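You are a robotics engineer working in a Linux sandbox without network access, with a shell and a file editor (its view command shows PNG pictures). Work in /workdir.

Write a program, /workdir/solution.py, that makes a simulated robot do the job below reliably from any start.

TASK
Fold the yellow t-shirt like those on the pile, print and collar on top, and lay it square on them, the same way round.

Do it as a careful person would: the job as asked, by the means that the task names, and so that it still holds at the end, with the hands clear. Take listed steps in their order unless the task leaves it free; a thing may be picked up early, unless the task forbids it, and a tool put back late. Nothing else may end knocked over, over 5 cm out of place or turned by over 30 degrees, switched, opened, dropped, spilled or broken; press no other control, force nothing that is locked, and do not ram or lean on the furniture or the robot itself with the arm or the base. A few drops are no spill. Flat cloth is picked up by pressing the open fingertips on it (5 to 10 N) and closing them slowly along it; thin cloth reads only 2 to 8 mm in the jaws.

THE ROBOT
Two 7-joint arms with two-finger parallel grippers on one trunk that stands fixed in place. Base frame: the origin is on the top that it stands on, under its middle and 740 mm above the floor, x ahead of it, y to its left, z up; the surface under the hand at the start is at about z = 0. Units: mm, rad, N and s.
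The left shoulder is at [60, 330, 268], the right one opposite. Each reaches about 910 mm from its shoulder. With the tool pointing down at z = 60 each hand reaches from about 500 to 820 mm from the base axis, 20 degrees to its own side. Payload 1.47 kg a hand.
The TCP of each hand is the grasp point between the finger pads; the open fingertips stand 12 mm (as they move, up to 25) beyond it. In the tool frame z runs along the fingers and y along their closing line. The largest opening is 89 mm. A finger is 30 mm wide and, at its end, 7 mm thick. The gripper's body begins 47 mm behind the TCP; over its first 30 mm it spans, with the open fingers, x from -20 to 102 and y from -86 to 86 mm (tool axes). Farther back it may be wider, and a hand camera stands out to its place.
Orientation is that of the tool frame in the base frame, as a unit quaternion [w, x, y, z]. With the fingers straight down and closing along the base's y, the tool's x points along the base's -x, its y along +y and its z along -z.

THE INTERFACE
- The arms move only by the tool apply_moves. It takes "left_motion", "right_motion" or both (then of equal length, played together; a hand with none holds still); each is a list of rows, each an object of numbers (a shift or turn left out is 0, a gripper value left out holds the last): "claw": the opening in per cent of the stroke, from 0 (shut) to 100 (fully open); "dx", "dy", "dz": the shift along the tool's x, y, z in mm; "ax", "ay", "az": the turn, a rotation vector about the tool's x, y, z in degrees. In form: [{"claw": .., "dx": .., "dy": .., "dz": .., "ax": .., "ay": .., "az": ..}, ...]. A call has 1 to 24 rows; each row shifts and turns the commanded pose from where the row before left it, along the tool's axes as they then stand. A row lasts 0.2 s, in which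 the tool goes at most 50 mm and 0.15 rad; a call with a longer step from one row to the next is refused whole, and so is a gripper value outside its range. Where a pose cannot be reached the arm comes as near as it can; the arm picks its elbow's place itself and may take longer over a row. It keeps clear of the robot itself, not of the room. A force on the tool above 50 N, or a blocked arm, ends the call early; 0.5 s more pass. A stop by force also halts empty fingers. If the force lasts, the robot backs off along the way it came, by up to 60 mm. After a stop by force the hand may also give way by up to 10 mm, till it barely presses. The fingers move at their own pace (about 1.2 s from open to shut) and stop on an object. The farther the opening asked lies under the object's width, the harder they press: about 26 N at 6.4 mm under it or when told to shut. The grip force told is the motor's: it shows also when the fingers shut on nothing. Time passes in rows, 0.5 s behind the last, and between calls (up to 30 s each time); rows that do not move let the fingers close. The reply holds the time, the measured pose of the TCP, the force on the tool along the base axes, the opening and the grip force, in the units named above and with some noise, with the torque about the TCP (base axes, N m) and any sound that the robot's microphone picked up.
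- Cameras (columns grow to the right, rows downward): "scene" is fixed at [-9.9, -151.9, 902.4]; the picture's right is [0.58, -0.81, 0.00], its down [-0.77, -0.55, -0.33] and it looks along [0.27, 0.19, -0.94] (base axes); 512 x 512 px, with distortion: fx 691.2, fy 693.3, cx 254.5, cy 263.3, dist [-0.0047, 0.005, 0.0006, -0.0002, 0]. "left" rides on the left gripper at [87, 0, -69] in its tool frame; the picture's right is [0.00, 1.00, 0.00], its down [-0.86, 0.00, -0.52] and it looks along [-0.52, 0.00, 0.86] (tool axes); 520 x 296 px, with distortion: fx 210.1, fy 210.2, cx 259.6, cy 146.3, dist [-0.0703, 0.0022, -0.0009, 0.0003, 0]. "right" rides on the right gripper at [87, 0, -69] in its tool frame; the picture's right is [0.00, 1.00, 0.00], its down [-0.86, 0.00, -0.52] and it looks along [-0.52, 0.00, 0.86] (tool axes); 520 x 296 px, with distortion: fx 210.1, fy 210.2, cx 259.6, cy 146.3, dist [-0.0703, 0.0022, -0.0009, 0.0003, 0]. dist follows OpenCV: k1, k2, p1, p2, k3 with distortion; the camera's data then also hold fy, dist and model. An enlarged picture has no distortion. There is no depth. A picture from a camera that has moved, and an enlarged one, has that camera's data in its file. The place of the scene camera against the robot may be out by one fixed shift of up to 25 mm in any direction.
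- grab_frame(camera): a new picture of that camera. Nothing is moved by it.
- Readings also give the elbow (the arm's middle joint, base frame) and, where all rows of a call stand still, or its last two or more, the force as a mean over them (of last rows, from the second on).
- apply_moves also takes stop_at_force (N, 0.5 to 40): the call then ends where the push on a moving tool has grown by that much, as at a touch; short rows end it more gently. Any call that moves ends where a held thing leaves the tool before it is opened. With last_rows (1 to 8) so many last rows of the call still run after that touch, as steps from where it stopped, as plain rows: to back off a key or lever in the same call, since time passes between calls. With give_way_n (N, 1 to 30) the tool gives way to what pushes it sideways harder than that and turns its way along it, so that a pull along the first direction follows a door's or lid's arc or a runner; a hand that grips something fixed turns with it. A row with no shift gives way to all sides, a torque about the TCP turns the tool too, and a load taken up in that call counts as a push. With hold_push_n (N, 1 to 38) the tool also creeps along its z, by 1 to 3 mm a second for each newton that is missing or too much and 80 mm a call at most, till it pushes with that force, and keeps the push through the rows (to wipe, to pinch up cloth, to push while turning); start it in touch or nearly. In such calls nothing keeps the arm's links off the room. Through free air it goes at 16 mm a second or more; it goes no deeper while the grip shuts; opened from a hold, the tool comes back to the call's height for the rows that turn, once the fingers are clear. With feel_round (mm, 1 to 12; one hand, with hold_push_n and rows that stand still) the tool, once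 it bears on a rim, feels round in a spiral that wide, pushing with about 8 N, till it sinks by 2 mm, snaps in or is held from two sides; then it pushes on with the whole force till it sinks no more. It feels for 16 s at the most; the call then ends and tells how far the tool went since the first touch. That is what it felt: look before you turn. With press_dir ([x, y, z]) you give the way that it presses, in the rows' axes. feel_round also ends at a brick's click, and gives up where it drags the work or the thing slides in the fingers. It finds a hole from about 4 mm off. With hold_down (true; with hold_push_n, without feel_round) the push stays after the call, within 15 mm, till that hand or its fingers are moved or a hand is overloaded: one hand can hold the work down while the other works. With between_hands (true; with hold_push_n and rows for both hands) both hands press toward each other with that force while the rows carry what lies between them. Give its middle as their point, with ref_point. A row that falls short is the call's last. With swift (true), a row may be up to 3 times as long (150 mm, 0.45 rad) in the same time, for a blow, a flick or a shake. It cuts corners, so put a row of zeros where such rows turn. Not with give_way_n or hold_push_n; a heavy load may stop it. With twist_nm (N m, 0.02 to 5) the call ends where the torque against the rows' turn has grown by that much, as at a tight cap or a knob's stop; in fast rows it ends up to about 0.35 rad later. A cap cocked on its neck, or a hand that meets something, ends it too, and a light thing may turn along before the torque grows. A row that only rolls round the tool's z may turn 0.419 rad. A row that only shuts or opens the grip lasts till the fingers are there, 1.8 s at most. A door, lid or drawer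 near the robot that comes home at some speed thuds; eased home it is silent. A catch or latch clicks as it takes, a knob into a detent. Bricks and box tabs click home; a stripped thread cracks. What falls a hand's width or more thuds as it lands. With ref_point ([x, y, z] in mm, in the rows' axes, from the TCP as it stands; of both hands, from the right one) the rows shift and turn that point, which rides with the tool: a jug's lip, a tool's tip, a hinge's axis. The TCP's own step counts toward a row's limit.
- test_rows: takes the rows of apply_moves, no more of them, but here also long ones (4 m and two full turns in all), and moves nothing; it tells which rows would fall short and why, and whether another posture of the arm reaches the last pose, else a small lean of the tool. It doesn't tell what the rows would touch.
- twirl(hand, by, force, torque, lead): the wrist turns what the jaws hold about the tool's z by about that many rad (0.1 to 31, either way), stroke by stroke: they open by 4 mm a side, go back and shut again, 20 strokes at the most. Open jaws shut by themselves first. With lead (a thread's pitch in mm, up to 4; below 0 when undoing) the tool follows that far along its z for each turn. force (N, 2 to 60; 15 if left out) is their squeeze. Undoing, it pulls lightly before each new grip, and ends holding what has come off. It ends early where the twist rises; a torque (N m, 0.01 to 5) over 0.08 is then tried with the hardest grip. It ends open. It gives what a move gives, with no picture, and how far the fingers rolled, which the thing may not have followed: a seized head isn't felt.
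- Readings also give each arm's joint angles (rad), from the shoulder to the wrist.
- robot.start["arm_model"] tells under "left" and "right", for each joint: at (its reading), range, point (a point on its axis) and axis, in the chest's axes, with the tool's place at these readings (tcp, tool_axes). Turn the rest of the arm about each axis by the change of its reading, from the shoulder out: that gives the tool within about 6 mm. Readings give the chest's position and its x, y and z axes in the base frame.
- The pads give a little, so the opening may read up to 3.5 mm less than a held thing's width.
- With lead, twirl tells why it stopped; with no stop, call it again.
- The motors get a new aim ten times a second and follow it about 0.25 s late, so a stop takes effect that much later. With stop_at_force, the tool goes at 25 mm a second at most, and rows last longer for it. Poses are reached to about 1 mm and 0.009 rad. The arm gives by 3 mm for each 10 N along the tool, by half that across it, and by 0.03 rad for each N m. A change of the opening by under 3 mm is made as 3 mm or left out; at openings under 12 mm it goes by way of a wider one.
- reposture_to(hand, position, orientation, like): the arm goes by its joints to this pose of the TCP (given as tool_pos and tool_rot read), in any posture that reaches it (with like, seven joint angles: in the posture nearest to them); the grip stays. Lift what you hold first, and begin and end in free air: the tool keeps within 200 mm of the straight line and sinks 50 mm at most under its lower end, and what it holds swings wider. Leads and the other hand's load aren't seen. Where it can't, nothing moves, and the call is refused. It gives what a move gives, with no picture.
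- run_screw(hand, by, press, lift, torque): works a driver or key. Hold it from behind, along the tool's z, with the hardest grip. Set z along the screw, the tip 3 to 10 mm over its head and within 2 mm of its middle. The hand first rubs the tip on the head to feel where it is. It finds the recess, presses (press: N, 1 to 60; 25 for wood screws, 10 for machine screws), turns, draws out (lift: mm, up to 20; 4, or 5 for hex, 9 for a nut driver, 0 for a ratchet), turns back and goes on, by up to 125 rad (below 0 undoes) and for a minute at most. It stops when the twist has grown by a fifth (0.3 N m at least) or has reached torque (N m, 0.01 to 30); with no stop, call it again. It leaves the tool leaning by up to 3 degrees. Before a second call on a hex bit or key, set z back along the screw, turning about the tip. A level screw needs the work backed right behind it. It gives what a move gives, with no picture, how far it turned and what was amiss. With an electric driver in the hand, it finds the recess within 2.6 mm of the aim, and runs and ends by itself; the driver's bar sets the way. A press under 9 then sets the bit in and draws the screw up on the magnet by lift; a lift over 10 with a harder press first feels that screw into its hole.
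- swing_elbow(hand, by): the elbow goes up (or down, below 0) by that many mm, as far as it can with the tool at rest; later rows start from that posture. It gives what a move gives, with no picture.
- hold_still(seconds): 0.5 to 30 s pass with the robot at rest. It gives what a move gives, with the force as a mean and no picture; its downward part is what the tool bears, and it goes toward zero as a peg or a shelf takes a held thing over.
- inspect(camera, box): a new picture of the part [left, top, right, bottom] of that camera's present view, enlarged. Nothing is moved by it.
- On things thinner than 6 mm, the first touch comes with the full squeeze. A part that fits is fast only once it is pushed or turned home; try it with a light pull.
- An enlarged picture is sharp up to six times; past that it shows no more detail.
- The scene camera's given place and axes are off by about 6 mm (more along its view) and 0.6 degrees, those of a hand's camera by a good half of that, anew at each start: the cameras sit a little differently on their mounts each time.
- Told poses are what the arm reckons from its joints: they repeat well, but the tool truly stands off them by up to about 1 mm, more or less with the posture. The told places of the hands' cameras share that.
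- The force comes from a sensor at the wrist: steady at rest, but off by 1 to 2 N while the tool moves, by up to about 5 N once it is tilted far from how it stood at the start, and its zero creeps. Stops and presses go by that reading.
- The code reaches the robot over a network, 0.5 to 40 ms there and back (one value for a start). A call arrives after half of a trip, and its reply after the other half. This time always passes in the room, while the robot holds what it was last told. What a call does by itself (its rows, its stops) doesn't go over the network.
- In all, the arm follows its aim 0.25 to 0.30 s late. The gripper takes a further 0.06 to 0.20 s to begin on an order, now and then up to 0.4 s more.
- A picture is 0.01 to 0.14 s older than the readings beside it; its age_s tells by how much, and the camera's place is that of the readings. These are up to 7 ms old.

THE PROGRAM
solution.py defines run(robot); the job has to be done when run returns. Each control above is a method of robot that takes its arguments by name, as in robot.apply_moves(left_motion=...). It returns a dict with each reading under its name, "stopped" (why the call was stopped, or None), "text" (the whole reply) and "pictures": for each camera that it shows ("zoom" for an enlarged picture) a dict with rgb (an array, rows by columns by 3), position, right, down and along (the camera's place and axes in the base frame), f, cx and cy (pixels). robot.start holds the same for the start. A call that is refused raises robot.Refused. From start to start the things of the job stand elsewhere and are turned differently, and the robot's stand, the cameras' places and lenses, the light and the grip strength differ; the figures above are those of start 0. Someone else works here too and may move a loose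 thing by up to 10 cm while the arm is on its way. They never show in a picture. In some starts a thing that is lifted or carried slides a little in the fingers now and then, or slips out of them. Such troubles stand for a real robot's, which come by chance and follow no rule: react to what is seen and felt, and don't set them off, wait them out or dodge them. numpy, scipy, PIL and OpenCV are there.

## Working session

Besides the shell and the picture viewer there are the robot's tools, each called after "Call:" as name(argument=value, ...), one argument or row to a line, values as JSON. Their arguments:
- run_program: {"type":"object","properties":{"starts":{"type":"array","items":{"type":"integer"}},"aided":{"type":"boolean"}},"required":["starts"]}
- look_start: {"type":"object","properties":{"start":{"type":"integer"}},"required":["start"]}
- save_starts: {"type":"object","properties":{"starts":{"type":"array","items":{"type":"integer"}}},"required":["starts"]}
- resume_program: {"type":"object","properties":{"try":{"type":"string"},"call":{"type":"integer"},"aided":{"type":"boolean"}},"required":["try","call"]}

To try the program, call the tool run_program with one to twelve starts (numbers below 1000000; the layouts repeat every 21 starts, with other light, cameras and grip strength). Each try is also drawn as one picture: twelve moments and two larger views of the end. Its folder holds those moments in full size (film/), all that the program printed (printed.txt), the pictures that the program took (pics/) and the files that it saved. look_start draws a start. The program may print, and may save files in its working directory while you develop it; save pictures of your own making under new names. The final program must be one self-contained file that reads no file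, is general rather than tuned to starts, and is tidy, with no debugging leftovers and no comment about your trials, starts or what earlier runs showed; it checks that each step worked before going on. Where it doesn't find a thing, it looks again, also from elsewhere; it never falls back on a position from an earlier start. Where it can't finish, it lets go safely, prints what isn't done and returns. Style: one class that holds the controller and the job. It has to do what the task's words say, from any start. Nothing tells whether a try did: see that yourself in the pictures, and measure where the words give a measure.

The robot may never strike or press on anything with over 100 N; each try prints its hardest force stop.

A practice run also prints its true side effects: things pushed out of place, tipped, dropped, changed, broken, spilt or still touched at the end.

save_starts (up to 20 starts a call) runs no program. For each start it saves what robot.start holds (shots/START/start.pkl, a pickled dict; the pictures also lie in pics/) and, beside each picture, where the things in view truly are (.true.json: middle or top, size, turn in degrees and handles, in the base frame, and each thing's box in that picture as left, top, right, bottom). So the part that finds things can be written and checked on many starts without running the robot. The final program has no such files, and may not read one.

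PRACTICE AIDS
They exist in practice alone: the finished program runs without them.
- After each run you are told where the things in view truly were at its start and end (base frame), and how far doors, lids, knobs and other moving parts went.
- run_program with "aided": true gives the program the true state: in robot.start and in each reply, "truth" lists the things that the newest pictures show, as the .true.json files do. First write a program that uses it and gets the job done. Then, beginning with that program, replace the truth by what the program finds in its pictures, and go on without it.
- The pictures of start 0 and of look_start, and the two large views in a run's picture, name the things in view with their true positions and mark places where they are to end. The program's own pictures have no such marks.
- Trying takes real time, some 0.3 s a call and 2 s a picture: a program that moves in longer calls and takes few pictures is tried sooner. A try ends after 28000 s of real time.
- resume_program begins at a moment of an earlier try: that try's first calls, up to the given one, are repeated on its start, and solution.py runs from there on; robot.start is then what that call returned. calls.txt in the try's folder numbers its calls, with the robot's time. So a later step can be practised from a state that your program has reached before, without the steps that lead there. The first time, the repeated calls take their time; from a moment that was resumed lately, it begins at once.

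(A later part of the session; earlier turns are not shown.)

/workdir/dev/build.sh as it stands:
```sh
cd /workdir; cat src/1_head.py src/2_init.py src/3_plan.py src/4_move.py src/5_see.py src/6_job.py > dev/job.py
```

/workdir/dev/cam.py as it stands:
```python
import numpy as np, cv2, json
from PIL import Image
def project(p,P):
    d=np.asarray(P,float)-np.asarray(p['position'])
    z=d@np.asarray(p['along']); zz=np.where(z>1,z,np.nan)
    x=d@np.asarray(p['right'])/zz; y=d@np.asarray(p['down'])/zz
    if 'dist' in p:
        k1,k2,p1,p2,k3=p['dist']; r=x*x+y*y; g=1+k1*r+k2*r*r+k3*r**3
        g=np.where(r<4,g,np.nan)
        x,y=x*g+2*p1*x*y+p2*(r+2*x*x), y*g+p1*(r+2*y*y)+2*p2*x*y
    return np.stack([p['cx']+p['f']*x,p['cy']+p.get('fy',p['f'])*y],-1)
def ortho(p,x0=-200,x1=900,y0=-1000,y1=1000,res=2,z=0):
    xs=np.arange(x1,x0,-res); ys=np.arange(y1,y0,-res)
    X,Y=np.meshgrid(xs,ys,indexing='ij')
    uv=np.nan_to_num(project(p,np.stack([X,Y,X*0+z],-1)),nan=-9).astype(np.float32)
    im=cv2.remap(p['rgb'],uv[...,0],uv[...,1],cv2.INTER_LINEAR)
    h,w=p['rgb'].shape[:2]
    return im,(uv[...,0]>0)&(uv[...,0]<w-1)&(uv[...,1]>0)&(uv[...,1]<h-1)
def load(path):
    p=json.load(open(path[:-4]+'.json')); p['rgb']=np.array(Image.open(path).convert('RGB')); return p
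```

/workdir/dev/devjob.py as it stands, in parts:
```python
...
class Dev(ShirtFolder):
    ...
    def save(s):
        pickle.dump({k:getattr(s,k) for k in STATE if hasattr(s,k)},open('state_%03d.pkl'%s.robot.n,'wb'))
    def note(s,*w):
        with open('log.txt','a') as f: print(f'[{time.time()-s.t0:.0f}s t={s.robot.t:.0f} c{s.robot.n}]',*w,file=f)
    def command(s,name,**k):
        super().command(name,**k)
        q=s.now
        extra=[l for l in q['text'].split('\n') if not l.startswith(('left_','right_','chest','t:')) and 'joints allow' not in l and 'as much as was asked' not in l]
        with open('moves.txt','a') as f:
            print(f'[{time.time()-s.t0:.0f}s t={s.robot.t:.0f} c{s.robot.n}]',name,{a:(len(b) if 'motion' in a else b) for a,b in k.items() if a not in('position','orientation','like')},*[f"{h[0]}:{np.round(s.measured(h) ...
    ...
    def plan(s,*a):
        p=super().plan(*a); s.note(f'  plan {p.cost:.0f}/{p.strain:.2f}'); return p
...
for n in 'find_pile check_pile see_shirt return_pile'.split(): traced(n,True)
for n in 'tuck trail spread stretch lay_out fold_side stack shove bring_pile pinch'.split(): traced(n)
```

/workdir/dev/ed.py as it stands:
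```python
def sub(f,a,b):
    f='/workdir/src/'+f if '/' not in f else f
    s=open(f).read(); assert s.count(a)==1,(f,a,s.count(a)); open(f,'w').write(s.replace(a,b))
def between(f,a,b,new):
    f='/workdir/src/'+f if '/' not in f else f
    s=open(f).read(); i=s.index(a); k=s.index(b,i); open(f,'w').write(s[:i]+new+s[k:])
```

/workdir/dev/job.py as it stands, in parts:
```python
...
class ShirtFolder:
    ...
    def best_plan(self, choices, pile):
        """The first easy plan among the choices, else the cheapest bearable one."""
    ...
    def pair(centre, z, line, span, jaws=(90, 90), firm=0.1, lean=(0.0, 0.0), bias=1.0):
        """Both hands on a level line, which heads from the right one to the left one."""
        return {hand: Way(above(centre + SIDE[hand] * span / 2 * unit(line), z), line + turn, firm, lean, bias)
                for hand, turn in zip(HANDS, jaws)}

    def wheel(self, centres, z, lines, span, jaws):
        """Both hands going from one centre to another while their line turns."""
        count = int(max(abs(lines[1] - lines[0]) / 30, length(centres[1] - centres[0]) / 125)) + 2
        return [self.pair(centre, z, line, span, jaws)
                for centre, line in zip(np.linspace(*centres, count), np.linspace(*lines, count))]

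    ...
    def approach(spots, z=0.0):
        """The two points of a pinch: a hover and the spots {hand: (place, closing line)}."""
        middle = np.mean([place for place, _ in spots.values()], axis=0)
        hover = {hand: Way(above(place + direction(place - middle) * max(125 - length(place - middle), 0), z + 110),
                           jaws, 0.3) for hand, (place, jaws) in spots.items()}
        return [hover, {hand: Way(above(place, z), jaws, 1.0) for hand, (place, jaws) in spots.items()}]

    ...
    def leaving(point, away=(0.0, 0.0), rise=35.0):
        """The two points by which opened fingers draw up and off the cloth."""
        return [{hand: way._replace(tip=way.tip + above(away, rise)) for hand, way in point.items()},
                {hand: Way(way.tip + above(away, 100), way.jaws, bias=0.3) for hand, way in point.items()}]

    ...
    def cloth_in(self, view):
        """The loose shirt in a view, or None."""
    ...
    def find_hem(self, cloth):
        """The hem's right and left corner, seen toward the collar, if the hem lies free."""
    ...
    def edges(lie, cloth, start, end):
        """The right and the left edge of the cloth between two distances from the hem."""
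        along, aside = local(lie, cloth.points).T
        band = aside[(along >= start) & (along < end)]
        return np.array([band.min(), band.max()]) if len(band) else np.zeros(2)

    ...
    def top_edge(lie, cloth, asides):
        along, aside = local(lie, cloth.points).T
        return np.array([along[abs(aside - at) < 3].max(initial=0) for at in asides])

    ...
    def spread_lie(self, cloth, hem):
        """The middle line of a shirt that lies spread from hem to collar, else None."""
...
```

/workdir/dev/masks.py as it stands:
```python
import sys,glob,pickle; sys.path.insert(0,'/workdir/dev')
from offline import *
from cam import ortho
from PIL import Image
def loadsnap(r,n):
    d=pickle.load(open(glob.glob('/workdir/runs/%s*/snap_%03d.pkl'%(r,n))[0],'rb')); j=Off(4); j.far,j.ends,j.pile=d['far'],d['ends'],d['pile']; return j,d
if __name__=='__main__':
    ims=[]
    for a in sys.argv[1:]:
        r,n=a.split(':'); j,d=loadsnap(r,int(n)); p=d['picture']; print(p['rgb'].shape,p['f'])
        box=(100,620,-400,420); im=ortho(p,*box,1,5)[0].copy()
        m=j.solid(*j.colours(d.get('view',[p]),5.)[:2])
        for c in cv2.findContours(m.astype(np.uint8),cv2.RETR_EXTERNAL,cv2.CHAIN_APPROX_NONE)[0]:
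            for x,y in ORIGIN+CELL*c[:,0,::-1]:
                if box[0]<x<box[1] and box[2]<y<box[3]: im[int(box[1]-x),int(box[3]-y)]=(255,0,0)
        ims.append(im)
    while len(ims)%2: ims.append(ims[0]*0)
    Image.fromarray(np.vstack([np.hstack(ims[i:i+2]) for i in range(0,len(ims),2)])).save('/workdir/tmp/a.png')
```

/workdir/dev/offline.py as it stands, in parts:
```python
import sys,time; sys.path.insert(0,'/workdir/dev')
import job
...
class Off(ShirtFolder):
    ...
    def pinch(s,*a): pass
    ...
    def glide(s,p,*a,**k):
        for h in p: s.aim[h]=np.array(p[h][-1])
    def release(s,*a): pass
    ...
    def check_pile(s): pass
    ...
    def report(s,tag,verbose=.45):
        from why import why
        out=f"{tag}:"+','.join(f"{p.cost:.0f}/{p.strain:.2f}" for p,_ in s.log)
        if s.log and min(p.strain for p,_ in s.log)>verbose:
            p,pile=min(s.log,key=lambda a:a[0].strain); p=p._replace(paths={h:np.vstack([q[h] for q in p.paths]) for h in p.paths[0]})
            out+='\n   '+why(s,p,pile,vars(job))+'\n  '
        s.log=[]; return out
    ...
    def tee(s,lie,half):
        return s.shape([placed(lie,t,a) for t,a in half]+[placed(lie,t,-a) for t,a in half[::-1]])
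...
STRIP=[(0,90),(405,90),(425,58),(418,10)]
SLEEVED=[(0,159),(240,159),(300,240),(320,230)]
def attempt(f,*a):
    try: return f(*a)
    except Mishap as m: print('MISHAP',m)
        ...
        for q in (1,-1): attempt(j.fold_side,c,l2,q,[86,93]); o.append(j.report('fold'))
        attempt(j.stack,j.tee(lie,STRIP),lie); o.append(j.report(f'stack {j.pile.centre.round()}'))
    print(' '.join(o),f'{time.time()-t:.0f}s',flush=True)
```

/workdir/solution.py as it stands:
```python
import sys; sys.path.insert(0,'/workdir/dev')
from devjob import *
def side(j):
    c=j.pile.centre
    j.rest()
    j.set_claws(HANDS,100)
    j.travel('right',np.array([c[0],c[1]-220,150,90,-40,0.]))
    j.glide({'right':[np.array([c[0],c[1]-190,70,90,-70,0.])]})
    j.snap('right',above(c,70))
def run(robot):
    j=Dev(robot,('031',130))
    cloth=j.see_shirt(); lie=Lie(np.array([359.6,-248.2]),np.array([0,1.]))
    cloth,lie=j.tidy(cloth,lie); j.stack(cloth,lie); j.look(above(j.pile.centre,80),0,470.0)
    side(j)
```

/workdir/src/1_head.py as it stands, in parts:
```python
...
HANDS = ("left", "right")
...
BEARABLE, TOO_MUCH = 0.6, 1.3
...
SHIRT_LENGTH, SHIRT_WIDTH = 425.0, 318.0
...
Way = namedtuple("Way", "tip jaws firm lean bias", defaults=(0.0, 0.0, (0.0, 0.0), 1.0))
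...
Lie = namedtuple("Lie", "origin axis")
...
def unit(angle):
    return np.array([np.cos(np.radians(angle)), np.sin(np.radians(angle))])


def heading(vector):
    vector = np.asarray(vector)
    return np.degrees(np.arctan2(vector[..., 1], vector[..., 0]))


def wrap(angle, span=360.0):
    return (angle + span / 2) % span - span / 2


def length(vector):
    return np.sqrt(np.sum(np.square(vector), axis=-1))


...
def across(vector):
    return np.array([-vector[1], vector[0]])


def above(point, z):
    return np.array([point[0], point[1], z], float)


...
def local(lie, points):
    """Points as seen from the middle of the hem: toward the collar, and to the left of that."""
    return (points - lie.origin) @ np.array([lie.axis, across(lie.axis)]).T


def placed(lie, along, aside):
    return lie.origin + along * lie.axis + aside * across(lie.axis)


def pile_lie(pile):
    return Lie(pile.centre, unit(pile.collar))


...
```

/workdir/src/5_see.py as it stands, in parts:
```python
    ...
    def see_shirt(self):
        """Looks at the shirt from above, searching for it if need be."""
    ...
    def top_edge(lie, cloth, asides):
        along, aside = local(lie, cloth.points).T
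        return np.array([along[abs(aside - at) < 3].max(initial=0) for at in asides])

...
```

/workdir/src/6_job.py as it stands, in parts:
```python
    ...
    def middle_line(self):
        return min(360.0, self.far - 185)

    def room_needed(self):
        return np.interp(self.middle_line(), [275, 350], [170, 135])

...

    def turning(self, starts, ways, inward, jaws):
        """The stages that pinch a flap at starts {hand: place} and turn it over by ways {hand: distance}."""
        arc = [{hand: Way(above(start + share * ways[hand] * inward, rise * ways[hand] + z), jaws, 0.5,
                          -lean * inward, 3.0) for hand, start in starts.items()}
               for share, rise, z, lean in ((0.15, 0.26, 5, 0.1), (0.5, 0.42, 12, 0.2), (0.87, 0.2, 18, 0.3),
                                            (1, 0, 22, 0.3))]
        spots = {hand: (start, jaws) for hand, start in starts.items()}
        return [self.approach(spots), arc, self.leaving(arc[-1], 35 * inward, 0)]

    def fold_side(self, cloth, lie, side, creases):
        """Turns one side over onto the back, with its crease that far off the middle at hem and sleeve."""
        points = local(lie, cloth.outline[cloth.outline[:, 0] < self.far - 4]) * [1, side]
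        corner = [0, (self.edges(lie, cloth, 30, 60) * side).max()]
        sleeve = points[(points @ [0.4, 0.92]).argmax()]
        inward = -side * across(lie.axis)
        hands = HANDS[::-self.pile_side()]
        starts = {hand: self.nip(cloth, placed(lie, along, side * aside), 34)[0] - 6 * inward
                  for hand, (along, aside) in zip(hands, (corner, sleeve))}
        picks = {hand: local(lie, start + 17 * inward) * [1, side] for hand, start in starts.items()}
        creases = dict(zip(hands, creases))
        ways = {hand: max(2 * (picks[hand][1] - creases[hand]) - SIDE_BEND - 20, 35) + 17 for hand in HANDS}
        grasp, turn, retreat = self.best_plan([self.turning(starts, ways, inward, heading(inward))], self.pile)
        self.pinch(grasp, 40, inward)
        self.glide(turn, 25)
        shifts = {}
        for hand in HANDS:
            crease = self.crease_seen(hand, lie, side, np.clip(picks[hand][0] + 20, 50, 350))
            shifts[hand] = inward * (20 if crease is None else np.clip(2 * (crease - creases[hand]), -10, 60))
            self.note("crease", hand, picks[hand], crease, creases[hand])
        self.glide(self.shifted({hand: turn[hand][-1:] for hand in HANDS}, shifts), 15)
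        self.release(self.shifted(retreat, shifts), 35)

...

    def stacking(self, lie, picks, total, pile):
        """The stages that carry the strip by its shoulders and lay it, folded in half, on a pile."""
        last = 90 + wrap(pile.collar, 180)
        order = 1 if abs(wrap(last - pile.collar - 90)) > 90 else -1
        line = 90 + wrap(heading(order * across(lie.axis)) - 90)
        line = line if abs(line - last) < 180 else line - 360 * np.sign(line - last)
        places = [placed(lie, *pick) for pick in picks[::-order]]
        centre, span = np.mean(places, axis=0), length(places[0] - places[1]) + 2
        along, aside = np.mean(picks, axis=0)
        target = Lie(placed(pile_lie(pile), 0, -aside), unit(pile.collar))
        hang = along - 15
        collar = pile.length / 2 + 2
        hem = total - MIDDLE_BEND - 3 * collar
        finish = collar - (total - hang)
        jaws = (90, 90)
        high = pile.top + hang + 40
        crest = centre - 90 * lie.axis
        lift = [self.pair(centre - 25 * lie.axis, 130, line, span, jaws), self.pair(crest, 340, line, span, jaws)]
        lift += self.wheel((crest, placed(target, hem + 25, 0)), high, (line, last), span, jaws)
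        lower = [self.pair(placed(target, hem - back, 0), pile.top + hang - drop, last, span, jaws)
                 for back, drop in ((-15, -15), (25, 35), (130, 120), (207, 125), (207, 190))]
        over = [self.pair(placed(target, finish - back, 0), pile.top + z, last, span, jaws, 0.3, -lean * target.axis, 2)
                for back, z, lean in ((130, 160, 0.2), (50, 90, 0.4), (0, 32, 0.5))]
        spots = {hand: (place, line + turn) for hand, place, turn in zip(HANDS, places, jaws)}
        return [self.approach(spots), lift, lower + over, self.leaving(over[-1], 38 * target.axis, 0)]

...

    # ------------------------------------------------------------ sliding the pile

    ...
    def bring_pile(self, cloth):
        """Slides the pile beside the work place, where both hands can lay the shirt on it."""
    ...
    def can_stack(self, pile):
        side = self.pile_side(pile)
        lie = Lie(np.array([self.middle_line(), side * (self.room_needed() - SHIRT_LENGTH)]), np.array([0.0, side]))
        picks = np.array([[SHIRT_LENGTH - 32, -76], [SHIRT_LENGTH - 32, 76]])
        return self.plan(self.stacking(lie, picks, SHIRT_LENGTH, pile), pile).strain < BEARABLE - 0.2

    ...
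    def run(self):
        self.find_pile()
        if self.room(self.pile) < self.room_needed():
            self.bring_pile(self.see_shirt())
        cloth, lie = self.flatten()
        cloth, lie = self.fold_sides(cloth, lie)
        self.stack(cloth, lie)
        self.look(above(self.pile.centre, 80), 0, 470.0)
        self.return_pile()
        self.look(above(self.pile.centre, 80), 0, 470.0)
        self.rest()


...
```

```bash
cd /workdir; cat runs/032_start4/log.txt | cut -c1-220; tail -18 runs/032_start4/moves.txt | cut -c1-300; ls runs/032_start4/pics; python3 dev/sheet.py last 'pics/*zoom*' 2 800
```

```text
[5s t=243 c131] > see_shirt
[15s t=249 c136]   true [[389, -244, 9], [317, -247, 19], [342, 42, 32], [445, 24, 36]] neck [383.0, 161.0, 2.0] 0.52
[15s t=249 c136]   area 75040 print 0
[15s t=249 c136] strip [80. 81. 82. 90. 93. 96. 95. 93. 92. 91. 91. 90.] [84. 89. 91. 90. 89. 90. 90. 89. 90. 92. 93. 94.]
[15s t=249 c136] > stack Lie(origin=array([ 354.4, -251.5]), axis=array([0., 1.]))
[15s t=249 c136] picks [392.1 -77.  392.1  87.7] 428.38849125542265
[15s t=249 c136] > check_pile
[19s t=251 c139]   true [[389, -244, 9], [317, -247, 19], [342, 42, 32], [445, 24, 36]] neck [383.0, 161.0, 2.0] 0.52
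[20s t=251 c139]   pile Pile(centre=array([348.2, 314.6]), collar=np.float64(-178.78112471103668), length=np.float64(213.48800809065358), width=np.float64(179.93190045518182), top=np.float64(52.74505605671181)) 564 [-782
[22s t=251 c139]   plan 14/0.03
[23s t=251 c139]   plan 14/0.03
[23s t=251 c139] > pinch 36
[115s t=267 c144]   grip [2.7, 2.7]
[459s t=302 c160]   true [[231, 297, 82], [237, 343, 79], [359, 355, 70], [395, 252, 71]] neck [280.0, 297.0, 81.0] 0.25
[477s t=312 c166]   true [[231, 297, 82], [237, 343, 79], [359, 355, 70], [395, 252, 71]] neck [280.0, 297.0, 81.0] 0.25
[172s t=272 c145] apply_moves {'left_motion': 24, 'right_motion': 24} l:[267, 118, 469, -17, 0, 0] F[0.6, 0.2, -0.2] o2.7 q3=0.0 e[6, 384, 556] r:[420, 72, 468, -32, 12, 12] F[-0.8, -0.2, -0.9] o2.4 q3=0.0 e[153, -254, 540]  
[191s t=274 c146] apply_moves {'left_motion': 6, 'right_motion': 6} l:[250, 253, 470, -49, 0, -7] F[0.5, 0.1, -0.4] o2.7 q3=-0.3 e[-21, 461, 523] r:[355, 133, 469, -48, 5, 12] F[-0.8, 0.0, -0.6] o2.4 q3=0.1 e[123, -240, 545]  
[207s t=276 c147] reposture_to {'hand': 'left'} l:[249, 254, 470, -49, 0, -7] F[0.3, 0.3, -0.1] o2.7 q3=-0.0 e[-71, 361, 534] r:[355, 133, 468, -48, 5, 12] F[-0.8, -0.2, -0.8] o2.4 q3=0.1 e[123, -241, 545]  
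[236s t=278 c148] apply_moves {'left_motion': 6, 'right_motion': 6} l:[249, 401, 470, -89, 0, -12] F[-0.1, 0.4, -0.3] o2.7 q3=-0.4 e[-44, 407, 536] r:[252, 234, 468, -74, 12, 12] F[-0.7, 0.0, -0.8] o2.4 q3=0.2 e[109, -196, 529]  
[259s t=281 c149] hold_still {'seconds': 2.0} l:[249, 401, 470, -89, 0, -12] F[-0.1, 0.3, -0.1] o2.7 q3=-0.4 e[-44, 407, 536] r:[252, 234, 468, -74, 12, 12] F[-0.7, -0.2, -0.9] o2.4 q3=0.2 e[109, -196, 529]  
[282s t=283 c150] apply_moves {'left_motion': 4, 'right_motion': 4} l:[279, 402, 420, -89, 0, -6] F[-0.1, 0.3, -0.1] o2.7 q3=-0.4 e[-70, 418, 521] r:[281, 235, 418, -81, 12, 6] F[-0.7, -0.2, -0.8] o2.4 q3=0.1 e[121, -195, 526]  
[299s t=285 c151] reposture_to {'hand': 'left'} l:[279, 402, 420, -89, 0, -6] F[0.3, 0.4, -0.1] o2.7 q3=-0.0 e[-66, 300, 536] r:[281, 235, 418, -81, 12, 6] F[-0.6, -0.2, -0.7] o2.4 q3=0.1 e[121, -195, 526]  
[380s t=290 c152] apply_moves {'left_motion': 24, 'right_motion': 24} l:[326, 403, 128, -89, -12, 9] F[0.6, 0.0, 0.3] o2.7 q3=-0.2 e[-86, 310, 527] r:[327, 236, 126, -85, 0, 12] F[-0.5, 0.0, -0.4] o2.4 q3=0.0 e[130, -153, 497]  
[397s t=292 c153] apply_moves {'left_motion': 3, 'right_motion': 3} l:[289, 402, 85, -89, -12, 0] F[0.5, 0.0, 0.5] o2.7 q3=-0.3 e[-60, 314, 540] r:[290, 235, 83, -74, 0, 12] F[-0.6, 0.0, -0.2] o2.4 q3=0.0 e[125, -153, 498]  
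[422s t=293 c154] apply_moves {'left_motion': 3, 'right_motion': 3} l:[289, 402, 85, -89, -12, 0] F[0.2, 0.2, 0.0] o26.7 q3=-0.3 e[-60, 314, 540] r:[290, 235, 83, -74, 0, 12] F[-0.7, -0.3, -0.3] o26.4 q3=0.0 e[125, -153, 498]  
[447s t=295 c155] apply_moves {'left_motion': 5, 'right_motion': 5} l:[250, 401, 185, -89, -12, -12] F[0.2, 0.0, 0.1] o26.7 q3=-0.2 e[-83, 299, 528] r:[252, 233, 182, -74, 0, 12] F[-0.8, -0.3, -0.1] o26.4 q3=0.1 e[103, -187, 525]  
[451s t=298 c156] reposture_to {'hand': 'left'} l:[400, 440, 260, 0, 0, 0] F[-0.1, 0.2, 0.0] o26.7 q3=-0.0 e[-5, 311, 558] r:[252, 234, 183, -74, 0, 12] F[-0.8, -0.1, -0.4] o26.4 q3=0.1 e[103, -187, 525]  
[455s t=301 c157] reposture_to {'hand': 'right'} l:[400, 440, 260, 0, 0, 0] F[0.0, 0.5, 0.2] o26.7 q3=-0.0 e[-5, 311, 558] r:[302, 268, 359, 45, -12, 0] F[-0.5, -0.6, -0.3] o26.4 q3=0.0 e[124, -155, 501]  
[457s t=302 c158] apply_moves {'right_motion': 1} l:[400, 440, 260, 0, 0, 0] F[-0.1, 0.4, 0.3] o26.7 q3=-0.0 e[-5, 311, 558] r:[301, 268, 360, 45, -12, 0] F[-0.9, -0.2, -0.4] o88.8 q3=0.0 e[124, -155, 501]  
[464s t=306 c161] reposture_to {'hand': 'right'} l:[400, 440, 260, 0, 0, 0] F[-0.2, 0.4, 0.3] o26.7 q3=-0.0 e[-5, 311, 558] r:[400, -440, 260, 0, 0, 0] F[-0.6, 0.0, -0.5] o88.8 q3=-0.0 e[-6, -310, 558]  
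[467s t=308 c162] apply_moves {'left_motion': 1} l:[400, 440, 260, 0, 0, 0] F[0.2, 0.3, 0.0] o88.5 q3=-0.0 e[-5, 310, 558] r:[400, -440, 260, 0, 0, 0] F[-0.7, 0.0, -0.6] o88.8 q3=-0.0 e[-6, -310, 558]  
[472s t=310 c163] reposture_to {'hand': 'right'} l:[400, 440, 260, 0, 0, 0] F[0.2, 0.5, -0.1] o88.5 q3=-0.0 e[-5, 310, 558] r:[348, 95, 150, 90, -40, 0] F[-0.6, -0.6, -0.3] o88.8 q3=0.1 e[88, -295, 562]  
[475s t=312 c164] apply_moves {'right_motion': 4} l:[400, 440, 260, 0, 0, 0] F[0.2, 0.4, -0.2] o88.5 q3=-0.0 e[-5, 310, 558] r:[348, 124, 69, 90, -70, 0] F[-0.4, -1.3, -0.4] o88.8 q3=-0.0 e[174, -229, 524]  
171_right.json
171_right.png
172_zoom.json
172_zoom.png
174_right.json
174_right.png
175_zoom.json
175_zoom.png
198_right.json
198_right.png
199_zoom.json
199_zoom.png
205_right.json
205_right.png
206_zoom.json
206_zoom.png
```

View /workdir/tmp/a.png

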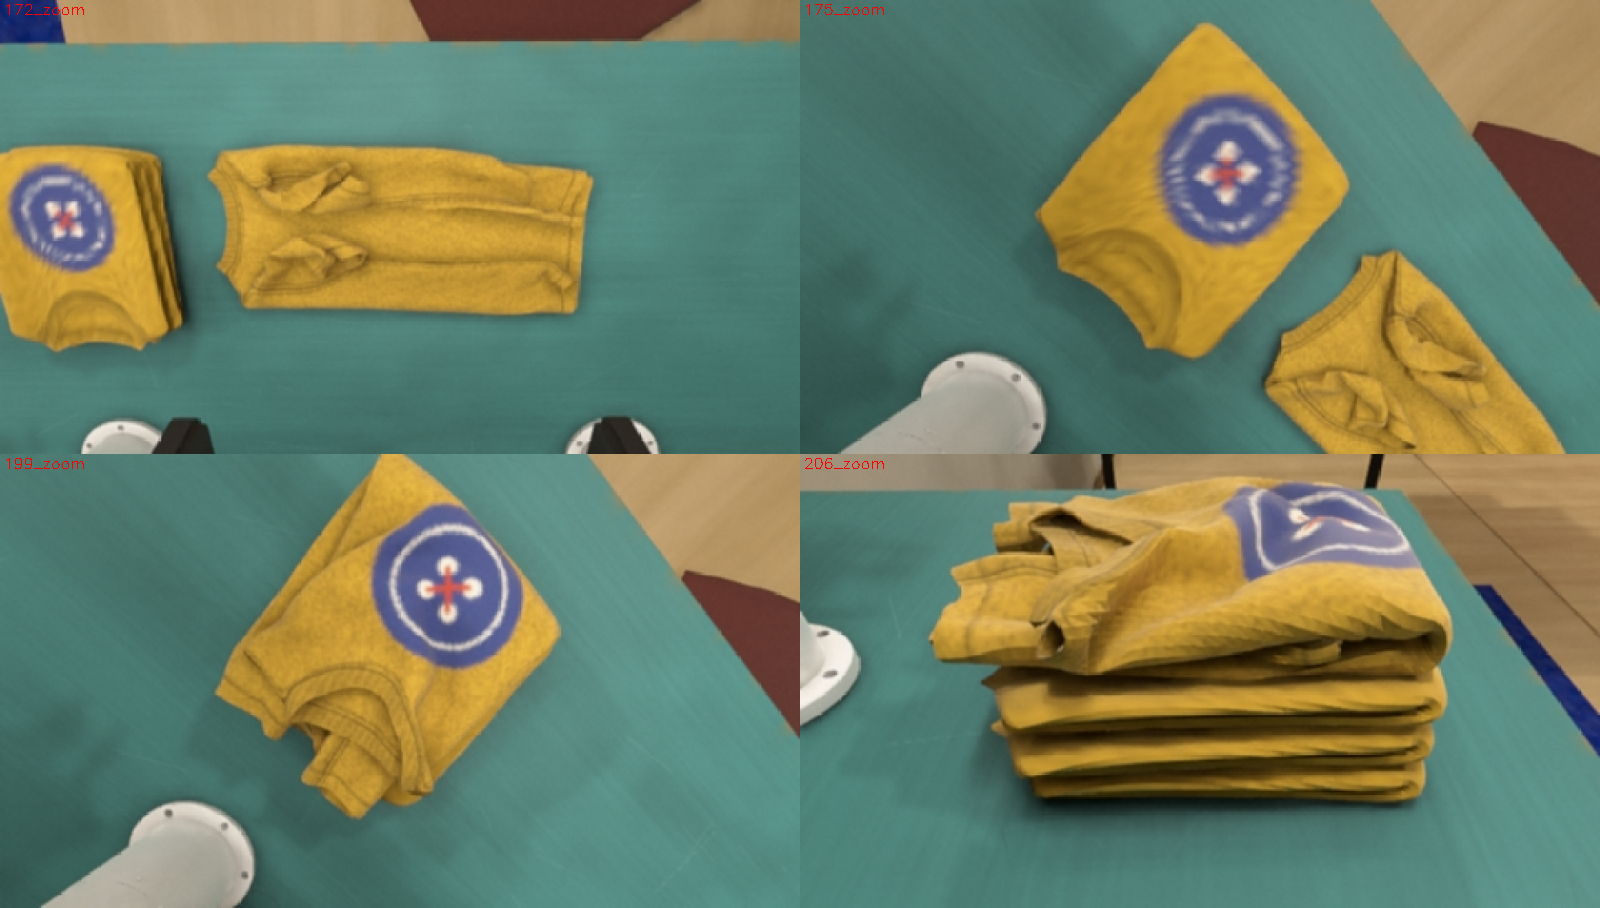

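```bash
cd /workdir; python3 dev/snaps.py 032:160 box=180,520,160,480 res=0.6 z=78; cp tmp/a.png tmp/b1.png; python3 dev/snaps.py 032:139 box=180,520,160,480 res=0.6 z=58; cp tmp/a.png tmp/b2.png;  python3 dev/snaps.py 032:136 box=220,500,-280,200 res=0.9 z=8; python3 -c "
from PIL import Image
ims=[Image.open('/workdir/tmp/%s.png'%n) for n in ('b1','b2','a')]
W=sum(i.width for i in ims); o=Image.new('RGB',(W,max(i.height for i in ims))); x=0
for i in ims: o.paste(i,(x,0)); x+=i.width
o.save('/workdir/tmp/a.png')"
```

```text
(no output)
```

View /workdir/tmp/a.png

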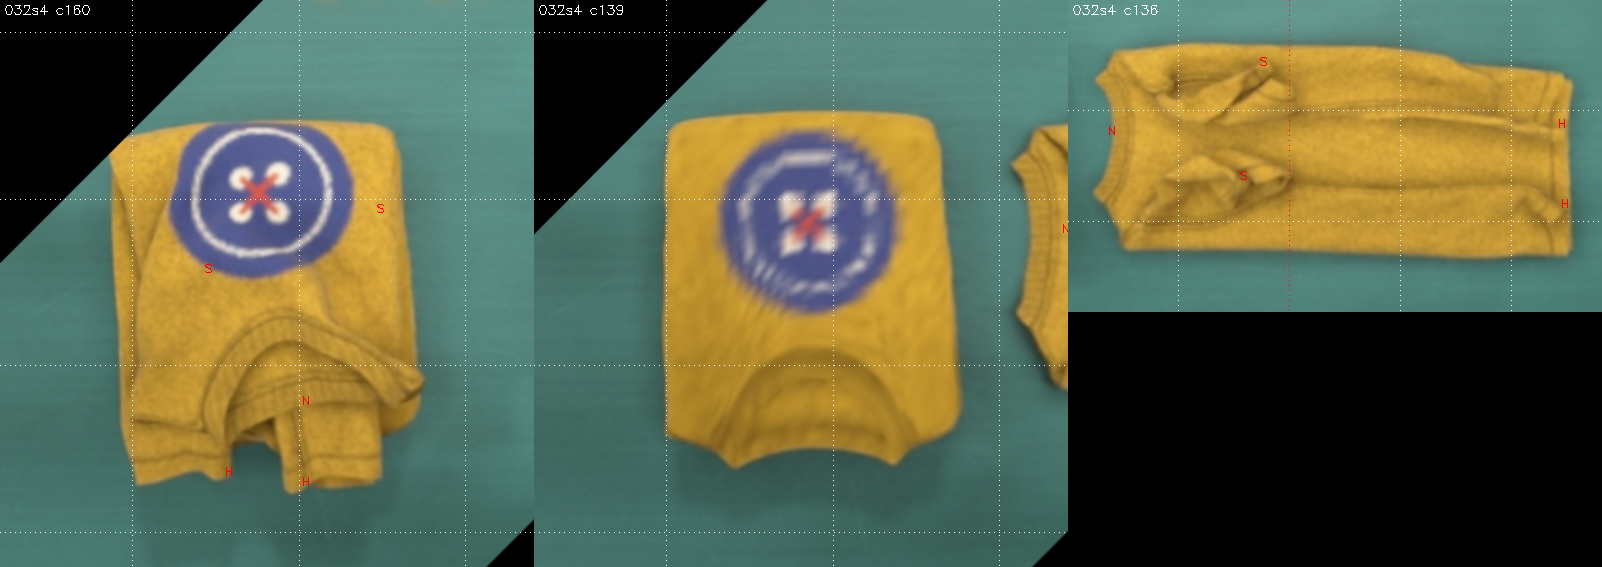

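```bash
cd /workdir; cat dev/shapes.py; cat > tmp/t2.py <<'E'
import sys,pickle; sys.path.insert(0,'/workdir/dev')
from offline import *
np.set_printoptions(precision=3)
j=Off(4)
for n in (103,119,135):
    d=pickle.load(open(f'runs/031_start4/snap_{n}.pkl','rb')); j.far,j.ends,j.pile=d['far'],d['ends'],d['pile']
    c=j.cloth_in(d['view'])
    if n==103: lie=j.spread_lie(c,j.find_hem(c)); print(lie)
    t=[t for t in d['truth'] if 'neck' in t][0]
    print(local(lie,np.array(t['neck'][:2])))
    print(j.top_edge(lie,c,np.arange(-120,121,6)).round().astype(int))
    print(np.array([j.edges(lie,c,r-5,r+5) for r in range(10,420,30)]).T.round().astype(int))
E
python3 tmp/t2.py
```

```text
import sys; sys.path.insert(0,'/workdir/dev')
from masks import *
for a in sys.argv[1:]:
  for f in sorted(glob.glob('/workdir/runs/%s*/snap_*.pkl'%a)):
    r=f.split('/')[-2]; n=int(f[-7:-4]); j,d=loadsnap(r+'/.' if 0 else r,n)
    if d['pile'] is None: continue
    t=time.time(); c=j.cloth_in(d.get('view',[d['picture']]))
    if c is None: continue
    h=j.find_hem(c); l=h and j.spread_lie(c,h)
    print(r,n,h and np.round(h).tolist(),l,l and j.lies_ready(l),len(c.printed),f'{time.time()-t:.1f}s')
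Lie(origin=array([ 359.639, -248.188]), axis=array([0.033, 0.999]))
[408.74   -9.727]
[386 390 394 398 402 403 407 411 413 417 422 424 422 418 414 412 409 409 407 407 407 408 410 410 412 413 415 419 421 421 414 410 406 402 400 395 393 389 387 385 382]
[[-138 -151 -154 -155 -154 -155 -154 -155 -178 -183 -182 -175 -146 -103]
 [ 148  153  152  151  152  153  154  153  176  181  186  189  160   89]]
[408.707  -8.727]
[  0   0   0   0 221 355 401 411 415 417 422 424 422 416 414 412 409 409 407 407 407 408 410 410 412 413 415 419 421 419 414 408 406 402 400 395 393 389 387 385 382]
[[-80 -81 -80 -85 -90 -93 -94 -93 -90 -91 -90 -89 -86 -81]
 [148 151 152 151 150 151 152 153 176 181 186 189 162  89]]
[409.739  -9.693]
[  0   0   0   0   0 353 401 411 413 417 422 424 422 416 414 412 409 409 407 407 408 408 410 410 412 414 417 421 423 421 414 410 406 402 400 397 395   0   0   0   0]
[[-74 -77 -78 -81 -88 -91 -92 -91 -90 -89 -90 -89 -86 -81]
 [ 88  91  94  93  92  93  92  91  92  93  94  95  96  95]]
```

```bash
cd /workdir; cp -r src tmp/src_A; cat > tmp/e.py <<'E'
import sys; sys.path.insert(0,'/workdir/dev')
from ed import *
between('6_job.py','    def turning(','    def fold_side(','''    def turning(self, starts, ways, inward, jaws, top=22.0):
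        """The stages that pinch a flap at starts {hand: place} and turn it over by ways {hand: distance}."""
        arc = [{hand: Way(above(start + share * ways[hand] * inward, rise * ways[hand] + z), jaws, 0.5,
                          -lean * inward, 3.0) for hand, start in starts.items()}
               for share, rise, z, lean in ((0.15, 0.26, 5, 0.1), (0.5, 0.42, 12, 0.2), (0.87, 0.2, top - 4, 0.3),
                                            (1, 0, top, 0.3))]
        spots = {hand: (start, jaws) for hand, start in starts.items()}
        return [self.approach(spots), arc, self.leaving(arc[-1], 35 * inward, 0)]

''')
between('6_job.py','    def stacking(','    # ------------------------------------------------------------ sliding','''    def halve(self, cloth, lie):
        """Turns the hem over onto the shoulders. Returns the cloth and its lie, from the new fold."""
        sides = self.edges(lie, cloth, 10, 40) + [16, -16]
        back = Lie(lie.origin, -lie.axis)
        starts = [placed(lie, 3 - self.top_edge(back, cloth, [-aside])[0], aside) for aside in sides]
        end = self.top_edge(lie, cloth, [-72, 72]).min() - 28
        choices = []
        for order in (1, -1):
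            places = dict(zip(HANDS, starts[::order]))
            ways = {hand: end - local(lie, place)[0] for hand, place in places.items()}
            choices.append(self.turning(places, ways, lie.axis, heading(lie.axis), 32))
        grasp, turn, retreat = self.best_plan(choices, self.pile)
        self.pinch(grasp, 40, lie.axis)
        self.glide(turn, 28)
        self.release(retreat, 35)
        cloth = self.see_shirt()
        return cloth, Lie(placed(lie, np.percentile(local(lie, cloth.points)[:, 0], 1), 0), lie.axis)

    def stacking(self, lie, picks, total, pile):
        """The stages that lift the packet by its open end and lay it on a pile, other side up."""
        last = 90 + wrap(pile.collar, 180)
        order = 1 if abs(wrap(last - pile.collar - 90)) > 90 else -1
        line = 90 + wrap(heading(order * across(lie.axis)) - 90)
        line = line if abs(line - last) < 180 else line - 360 * np.sign(line - last)
        places = [placed(lie, *pick) for pick in picks[::-order]]
        centre, span = np.mean(places, axis=0), length(places[0] - places[1]) + 2
        along, aside = np.mean(picks, axis=0)
        target = Lie(placed(pile_lie(pile), -total / 2, -aside), unit(pile.collar))
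        hang = along - 17
        jaws = (90, 90)
        crest = centre - 80 * lie.axis
        lift = [self.pair(centre - 35 * lie.axis, 110, line, span, jaws)]
        lift += self.wheel((crest, placed(target, -15, 0)), pile.top + hang + 50, (line, last), span, jaws)
        lay = [self.pair(placed(target, share * hang, 0), pile.top + rise * hang + 24, last, span, jaws, firm,
                         -lean * target.axis, 2)
               for share, rise, firm, lean in ((-0.08, 0.88, 0.1, 0), (0.3, 0.68, 0.1, 0.1), (0.7, 0.36, 0.3, 0.3),
                                               (1, 0, 0.5, 0.5))]
        spots = {hand: (place, line + turn) for hand, place, turn in zip(HANDS, places, jaws)}
        return [self.approach(spots), lift, lay, self.leaving(lay[-1], 38 * target.axis, 0)]

    def stack(self, cloth, lie):
        total = local(lie, cloth.points)[:, 0].max()
        sides = self.edges(lie, cloth, total - 60, total - 35) + [13, -13]
        picks = np.stack([self.top_edge(lie, cloth, sides) - 8, sides], axis=1)
        picks[:, 0] = picks[:, 0].min()
        self.note("picks", picks.ravel(), total)
        self.check_pile()
        if self.plan(self.stacking(lie, picks, total, self.pile), self.pile).strain > BEARABLE:
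            self.bring_pile(cloth)
        grasp, lift, lay, retreat = self.best_plan([self.stacking(lie, picks, total, self.pile)], self.pile)
        self.pinch(grasp, 40, -lie.axis)
        self.glide(lift, 30)
        self.command("hold_still", seconds=1.0)
        self.glide(lay, 20)
        self.release(retreat, 35)

''')
sub('5_see.py','max(initial=0)','max(initial=-50)')
sub('6_job.py','''        lie = Lie(np.array([self.middle_line(), side * (self.room_needed() - SHIRT_LENGTH)]), np.array([0.0, side]))
        picks = np.array([[SHIRT_LENGTH - 32, -76], [SHIRT_LENGTH - 32, 76]])
        return self.plan(self.stacking(lie, picks, SHIRT_LENGTH, pile), pile)''','''        lie = Lie(np.array([self.middle_line(), side * (self.room_needed() - pile.length)]), np.array([0.0, side]))
        picks = np.array([[pile.length - 30, -76], [pile.length - 30, 76]])
        return self.plan(self.stacking(lie, picks, pile.length, pile), pile)''')
sub('6_job.py','        self.stack(cloth, lie)\n','        self.stack(*self.halve(cloth, lie))\n')
sub('/workdir/dev/offline.py',"attempt(j.stack,j.tee(lie,STRIP),lie);","j.see_shirt=lambda:j.tee(lie,PACKET); attempt(j.halve,j.tee(lie,STRIP),lie); o.append(j.report('halve'))\n        attempt(j.stack,j.tee(lie,PACKET),Lie(placed(lie,203,0),lie.axis));")
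sub('/workdir/dev/offline.py',"SLEEVED=","PACKET=[(203,90),(405,90),(425,58),(418,10)]\nSLEEVED=")
sub('/workdir/dev/devjob.py',"'tuck trail","'halve tuck trail")
E
python3 tmp/e.py; bash dev/build.sh; python3 dev/offline.py 4 & python3 dev/offline.py 0 15; wait
```

```text
== 0 work [360.  -0.] trail:0/0.00 trail:0/0.00 trail:0/0.00 spread:1/0.00 spread2:2/0.08 spread2:2/0.08 lay:9/0.07 lay:9/0.07 
 flip:10/0.03 fold:5/0.04 fold:3/0.03 halve:10/0.03 stack [ 265. -425.]:16/0.17,16/0.17 12s
== 4 work [360.   -48.98] trail:1/0.00 trail:1/0.00 trail:0/0.00 spread:1/0.00 spread2:1/0.01 spread2:2/0.02 lay:8/0.04 lay:7/0.04 
 flip:10/0.02 fold:7/0.16 fold:5/0.02 halve:21/0.66,9/0.02 stack [351. 310.]:14/0.07,14/0.07 13s
== 15 work [277.   0.] trail:1/0.00 trail:0/0.00 trail:0/0.00 spread:0/0.00 spread2:0/0.00 spread2:0/0.00 lay:10/0.07 lay:8/0.07 
 flip:11/0.01,19/0.48 fold:11/0.14 fold:6/0.02 halve:28/0.67,14/0.09 stack [290. 512.]:28/0.06,28/0.06 13s
```

```bash
cd /workdir; sed -i 's/j.stack(cloth,lie)/j.stack(*j.halve(cloth,lie))/' solution.py; cat solution.py | tail -5
```

```text
def run(robot):
    j=Dev(robot,('031',130))
    cloth=j.see_shirt(); lie=Lie(np.array([359.6,-248.2]),np.array([0,1.]))
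    cloth,lie=j.tidy(cloth,lie); j.stack(*j.halve(cloth,lie)); j.look(above(j.pile.centre,80),0,470.0)
    side(j)
```

Call:
resume_program(
  try="031_start4",
  call=130,
  aided=true,
)

```text
start 4: the program ran to its end; ended at 329 s after 48 calls; force stops 0; side effects: none; picture: runs/033_start4/film.png
truly, at the start (base frame, mm): yellow t-shirt middle [306.0, -7.0, 26.0], its own corners (two of the hem, then the upper outer ends) [[288.0, -4.0, 1.0], [331.0, -55.0, 1.0], [358.0, -87.0, 5.0], [229.0, 54.0, 1.0]], the middle of its top edge [326.0, -121.0, 1.0], 24% lying open; folded yellow t-shirt middle [351.0, 310.0, 52.0], turned 89.0 degrees; folded yellow t-shirt middle [344.0, 305.0, 31.0], turned 90.0 degrees; folded yellow t-shirt middle [351.0, 314.0, 10.0], turned 88.0 degrees
truly, at the end (base frame, mm): yellow t-shirt middle [398.0, 281.0, 71.0], its own corners (two of the hem, then the upper outer ends) [[277.0, 276.0, 73.0], [309.0, 418.0, 64.0], [498.0, 284.0, 1.0], [400.0, 246.0, 87.0]], the middle of its top edge [357.0, 195.0, 56.0], 34% lying open; folded yellow t-shirt middle [342.0, 311.0, 31.0], turned 92.0 degrees; folded yellow t-shirt middle [350.0, 317.0, 52.0], turned 91.0 degrees; folded yellow t-shirt middle [350.0, 315.0, 10.0], turned 88.0 degrees
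```

```bash
cd /workdir; cat runs/033_start4/log.txt | cut -c1-200; python3 dev/sheet.py last 'pics/*zoom*' 2 800
```

```text
[5s t=243 c131] > see_shirt
[16s t=249 c136]   true [[389, -244, 9], [317, -247, 19], [342, 42, 32], [445, 24, 36]] neck [383.0, 161.0, 2.0] 0.52
[16s t=249 c136]   area 74996 print 0
[16s t=249 c136] strip [81. 81. 82. 90. 93. 96. 95. 93. 92. 92. 91. 90.] [84. 89. 90. 90. 89. 89. 90. 89. 91. 92. 93. 95.]
[16s t=249 c136] > halve Lie(origin=array([ 354.3, -251.5]), axis=array([0., 1.]))
[17s t=249 c136]   plan 15/0.25
[17s t=249 c136]   plan 7/0.02
[17s t=249 c136] > pinch 40 [0. 1.]
[85s t=262 c141]   grip [5.1, 2.7]
[213s t=270 c144] > see_shirt
[225s t=277 c149]   true [[404, 135, 9], [339, 150, 8], [346, 58, 26], [440, 37, 24]] neck [384.0, 161.0, 2.0] 0.28
[225s t=277 c149]   area 39012 print 0
[225s t=277 c149] > stack Lie(origin=array([363.6, -44.7]), axis=array([0., 1.]))
[225s t=277 c149] picks [191.3 -74.3 191.3  82.8] 219.55435015949732
[225s t=277 c149] > check_pile
[231s t=279 c152]   true [[404, 135, 9], [339, 150, 8], [346, 58, 26], [440, 37, 24]] neck [384.0, 161.0, 2.0] 0.28
[231s t=279 c152]   pile Pile(centre=array([348.1, 314.6]), collar=np.float64(-178.78112483024597), length=np.float64(213.25891110649545), width=np.float64(180.01826389400065), top=np.float64(52.74505
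[232s t=279 c152]   plan 12/0.05
[233s t=279 c152]   plan 12/0.05
[233s t=279 c152] > pinch 40 [-0. -1.]
[303s t=291 c157]   grip [3.3, 3.9]
[644s t=319 c172]   true [[277, 276, 73], [309, 418, 64], [498, 284, 1], [400, 246, 87]] neck [357.0, 195.0, 56.0] 0.34
[660s t=329 c178]   true [[277, 276, 73], [309, 418, 64], [498, 284, 1], [400, 246, 87]] neck [357.0, 195.0, 56.0] 0.34
```

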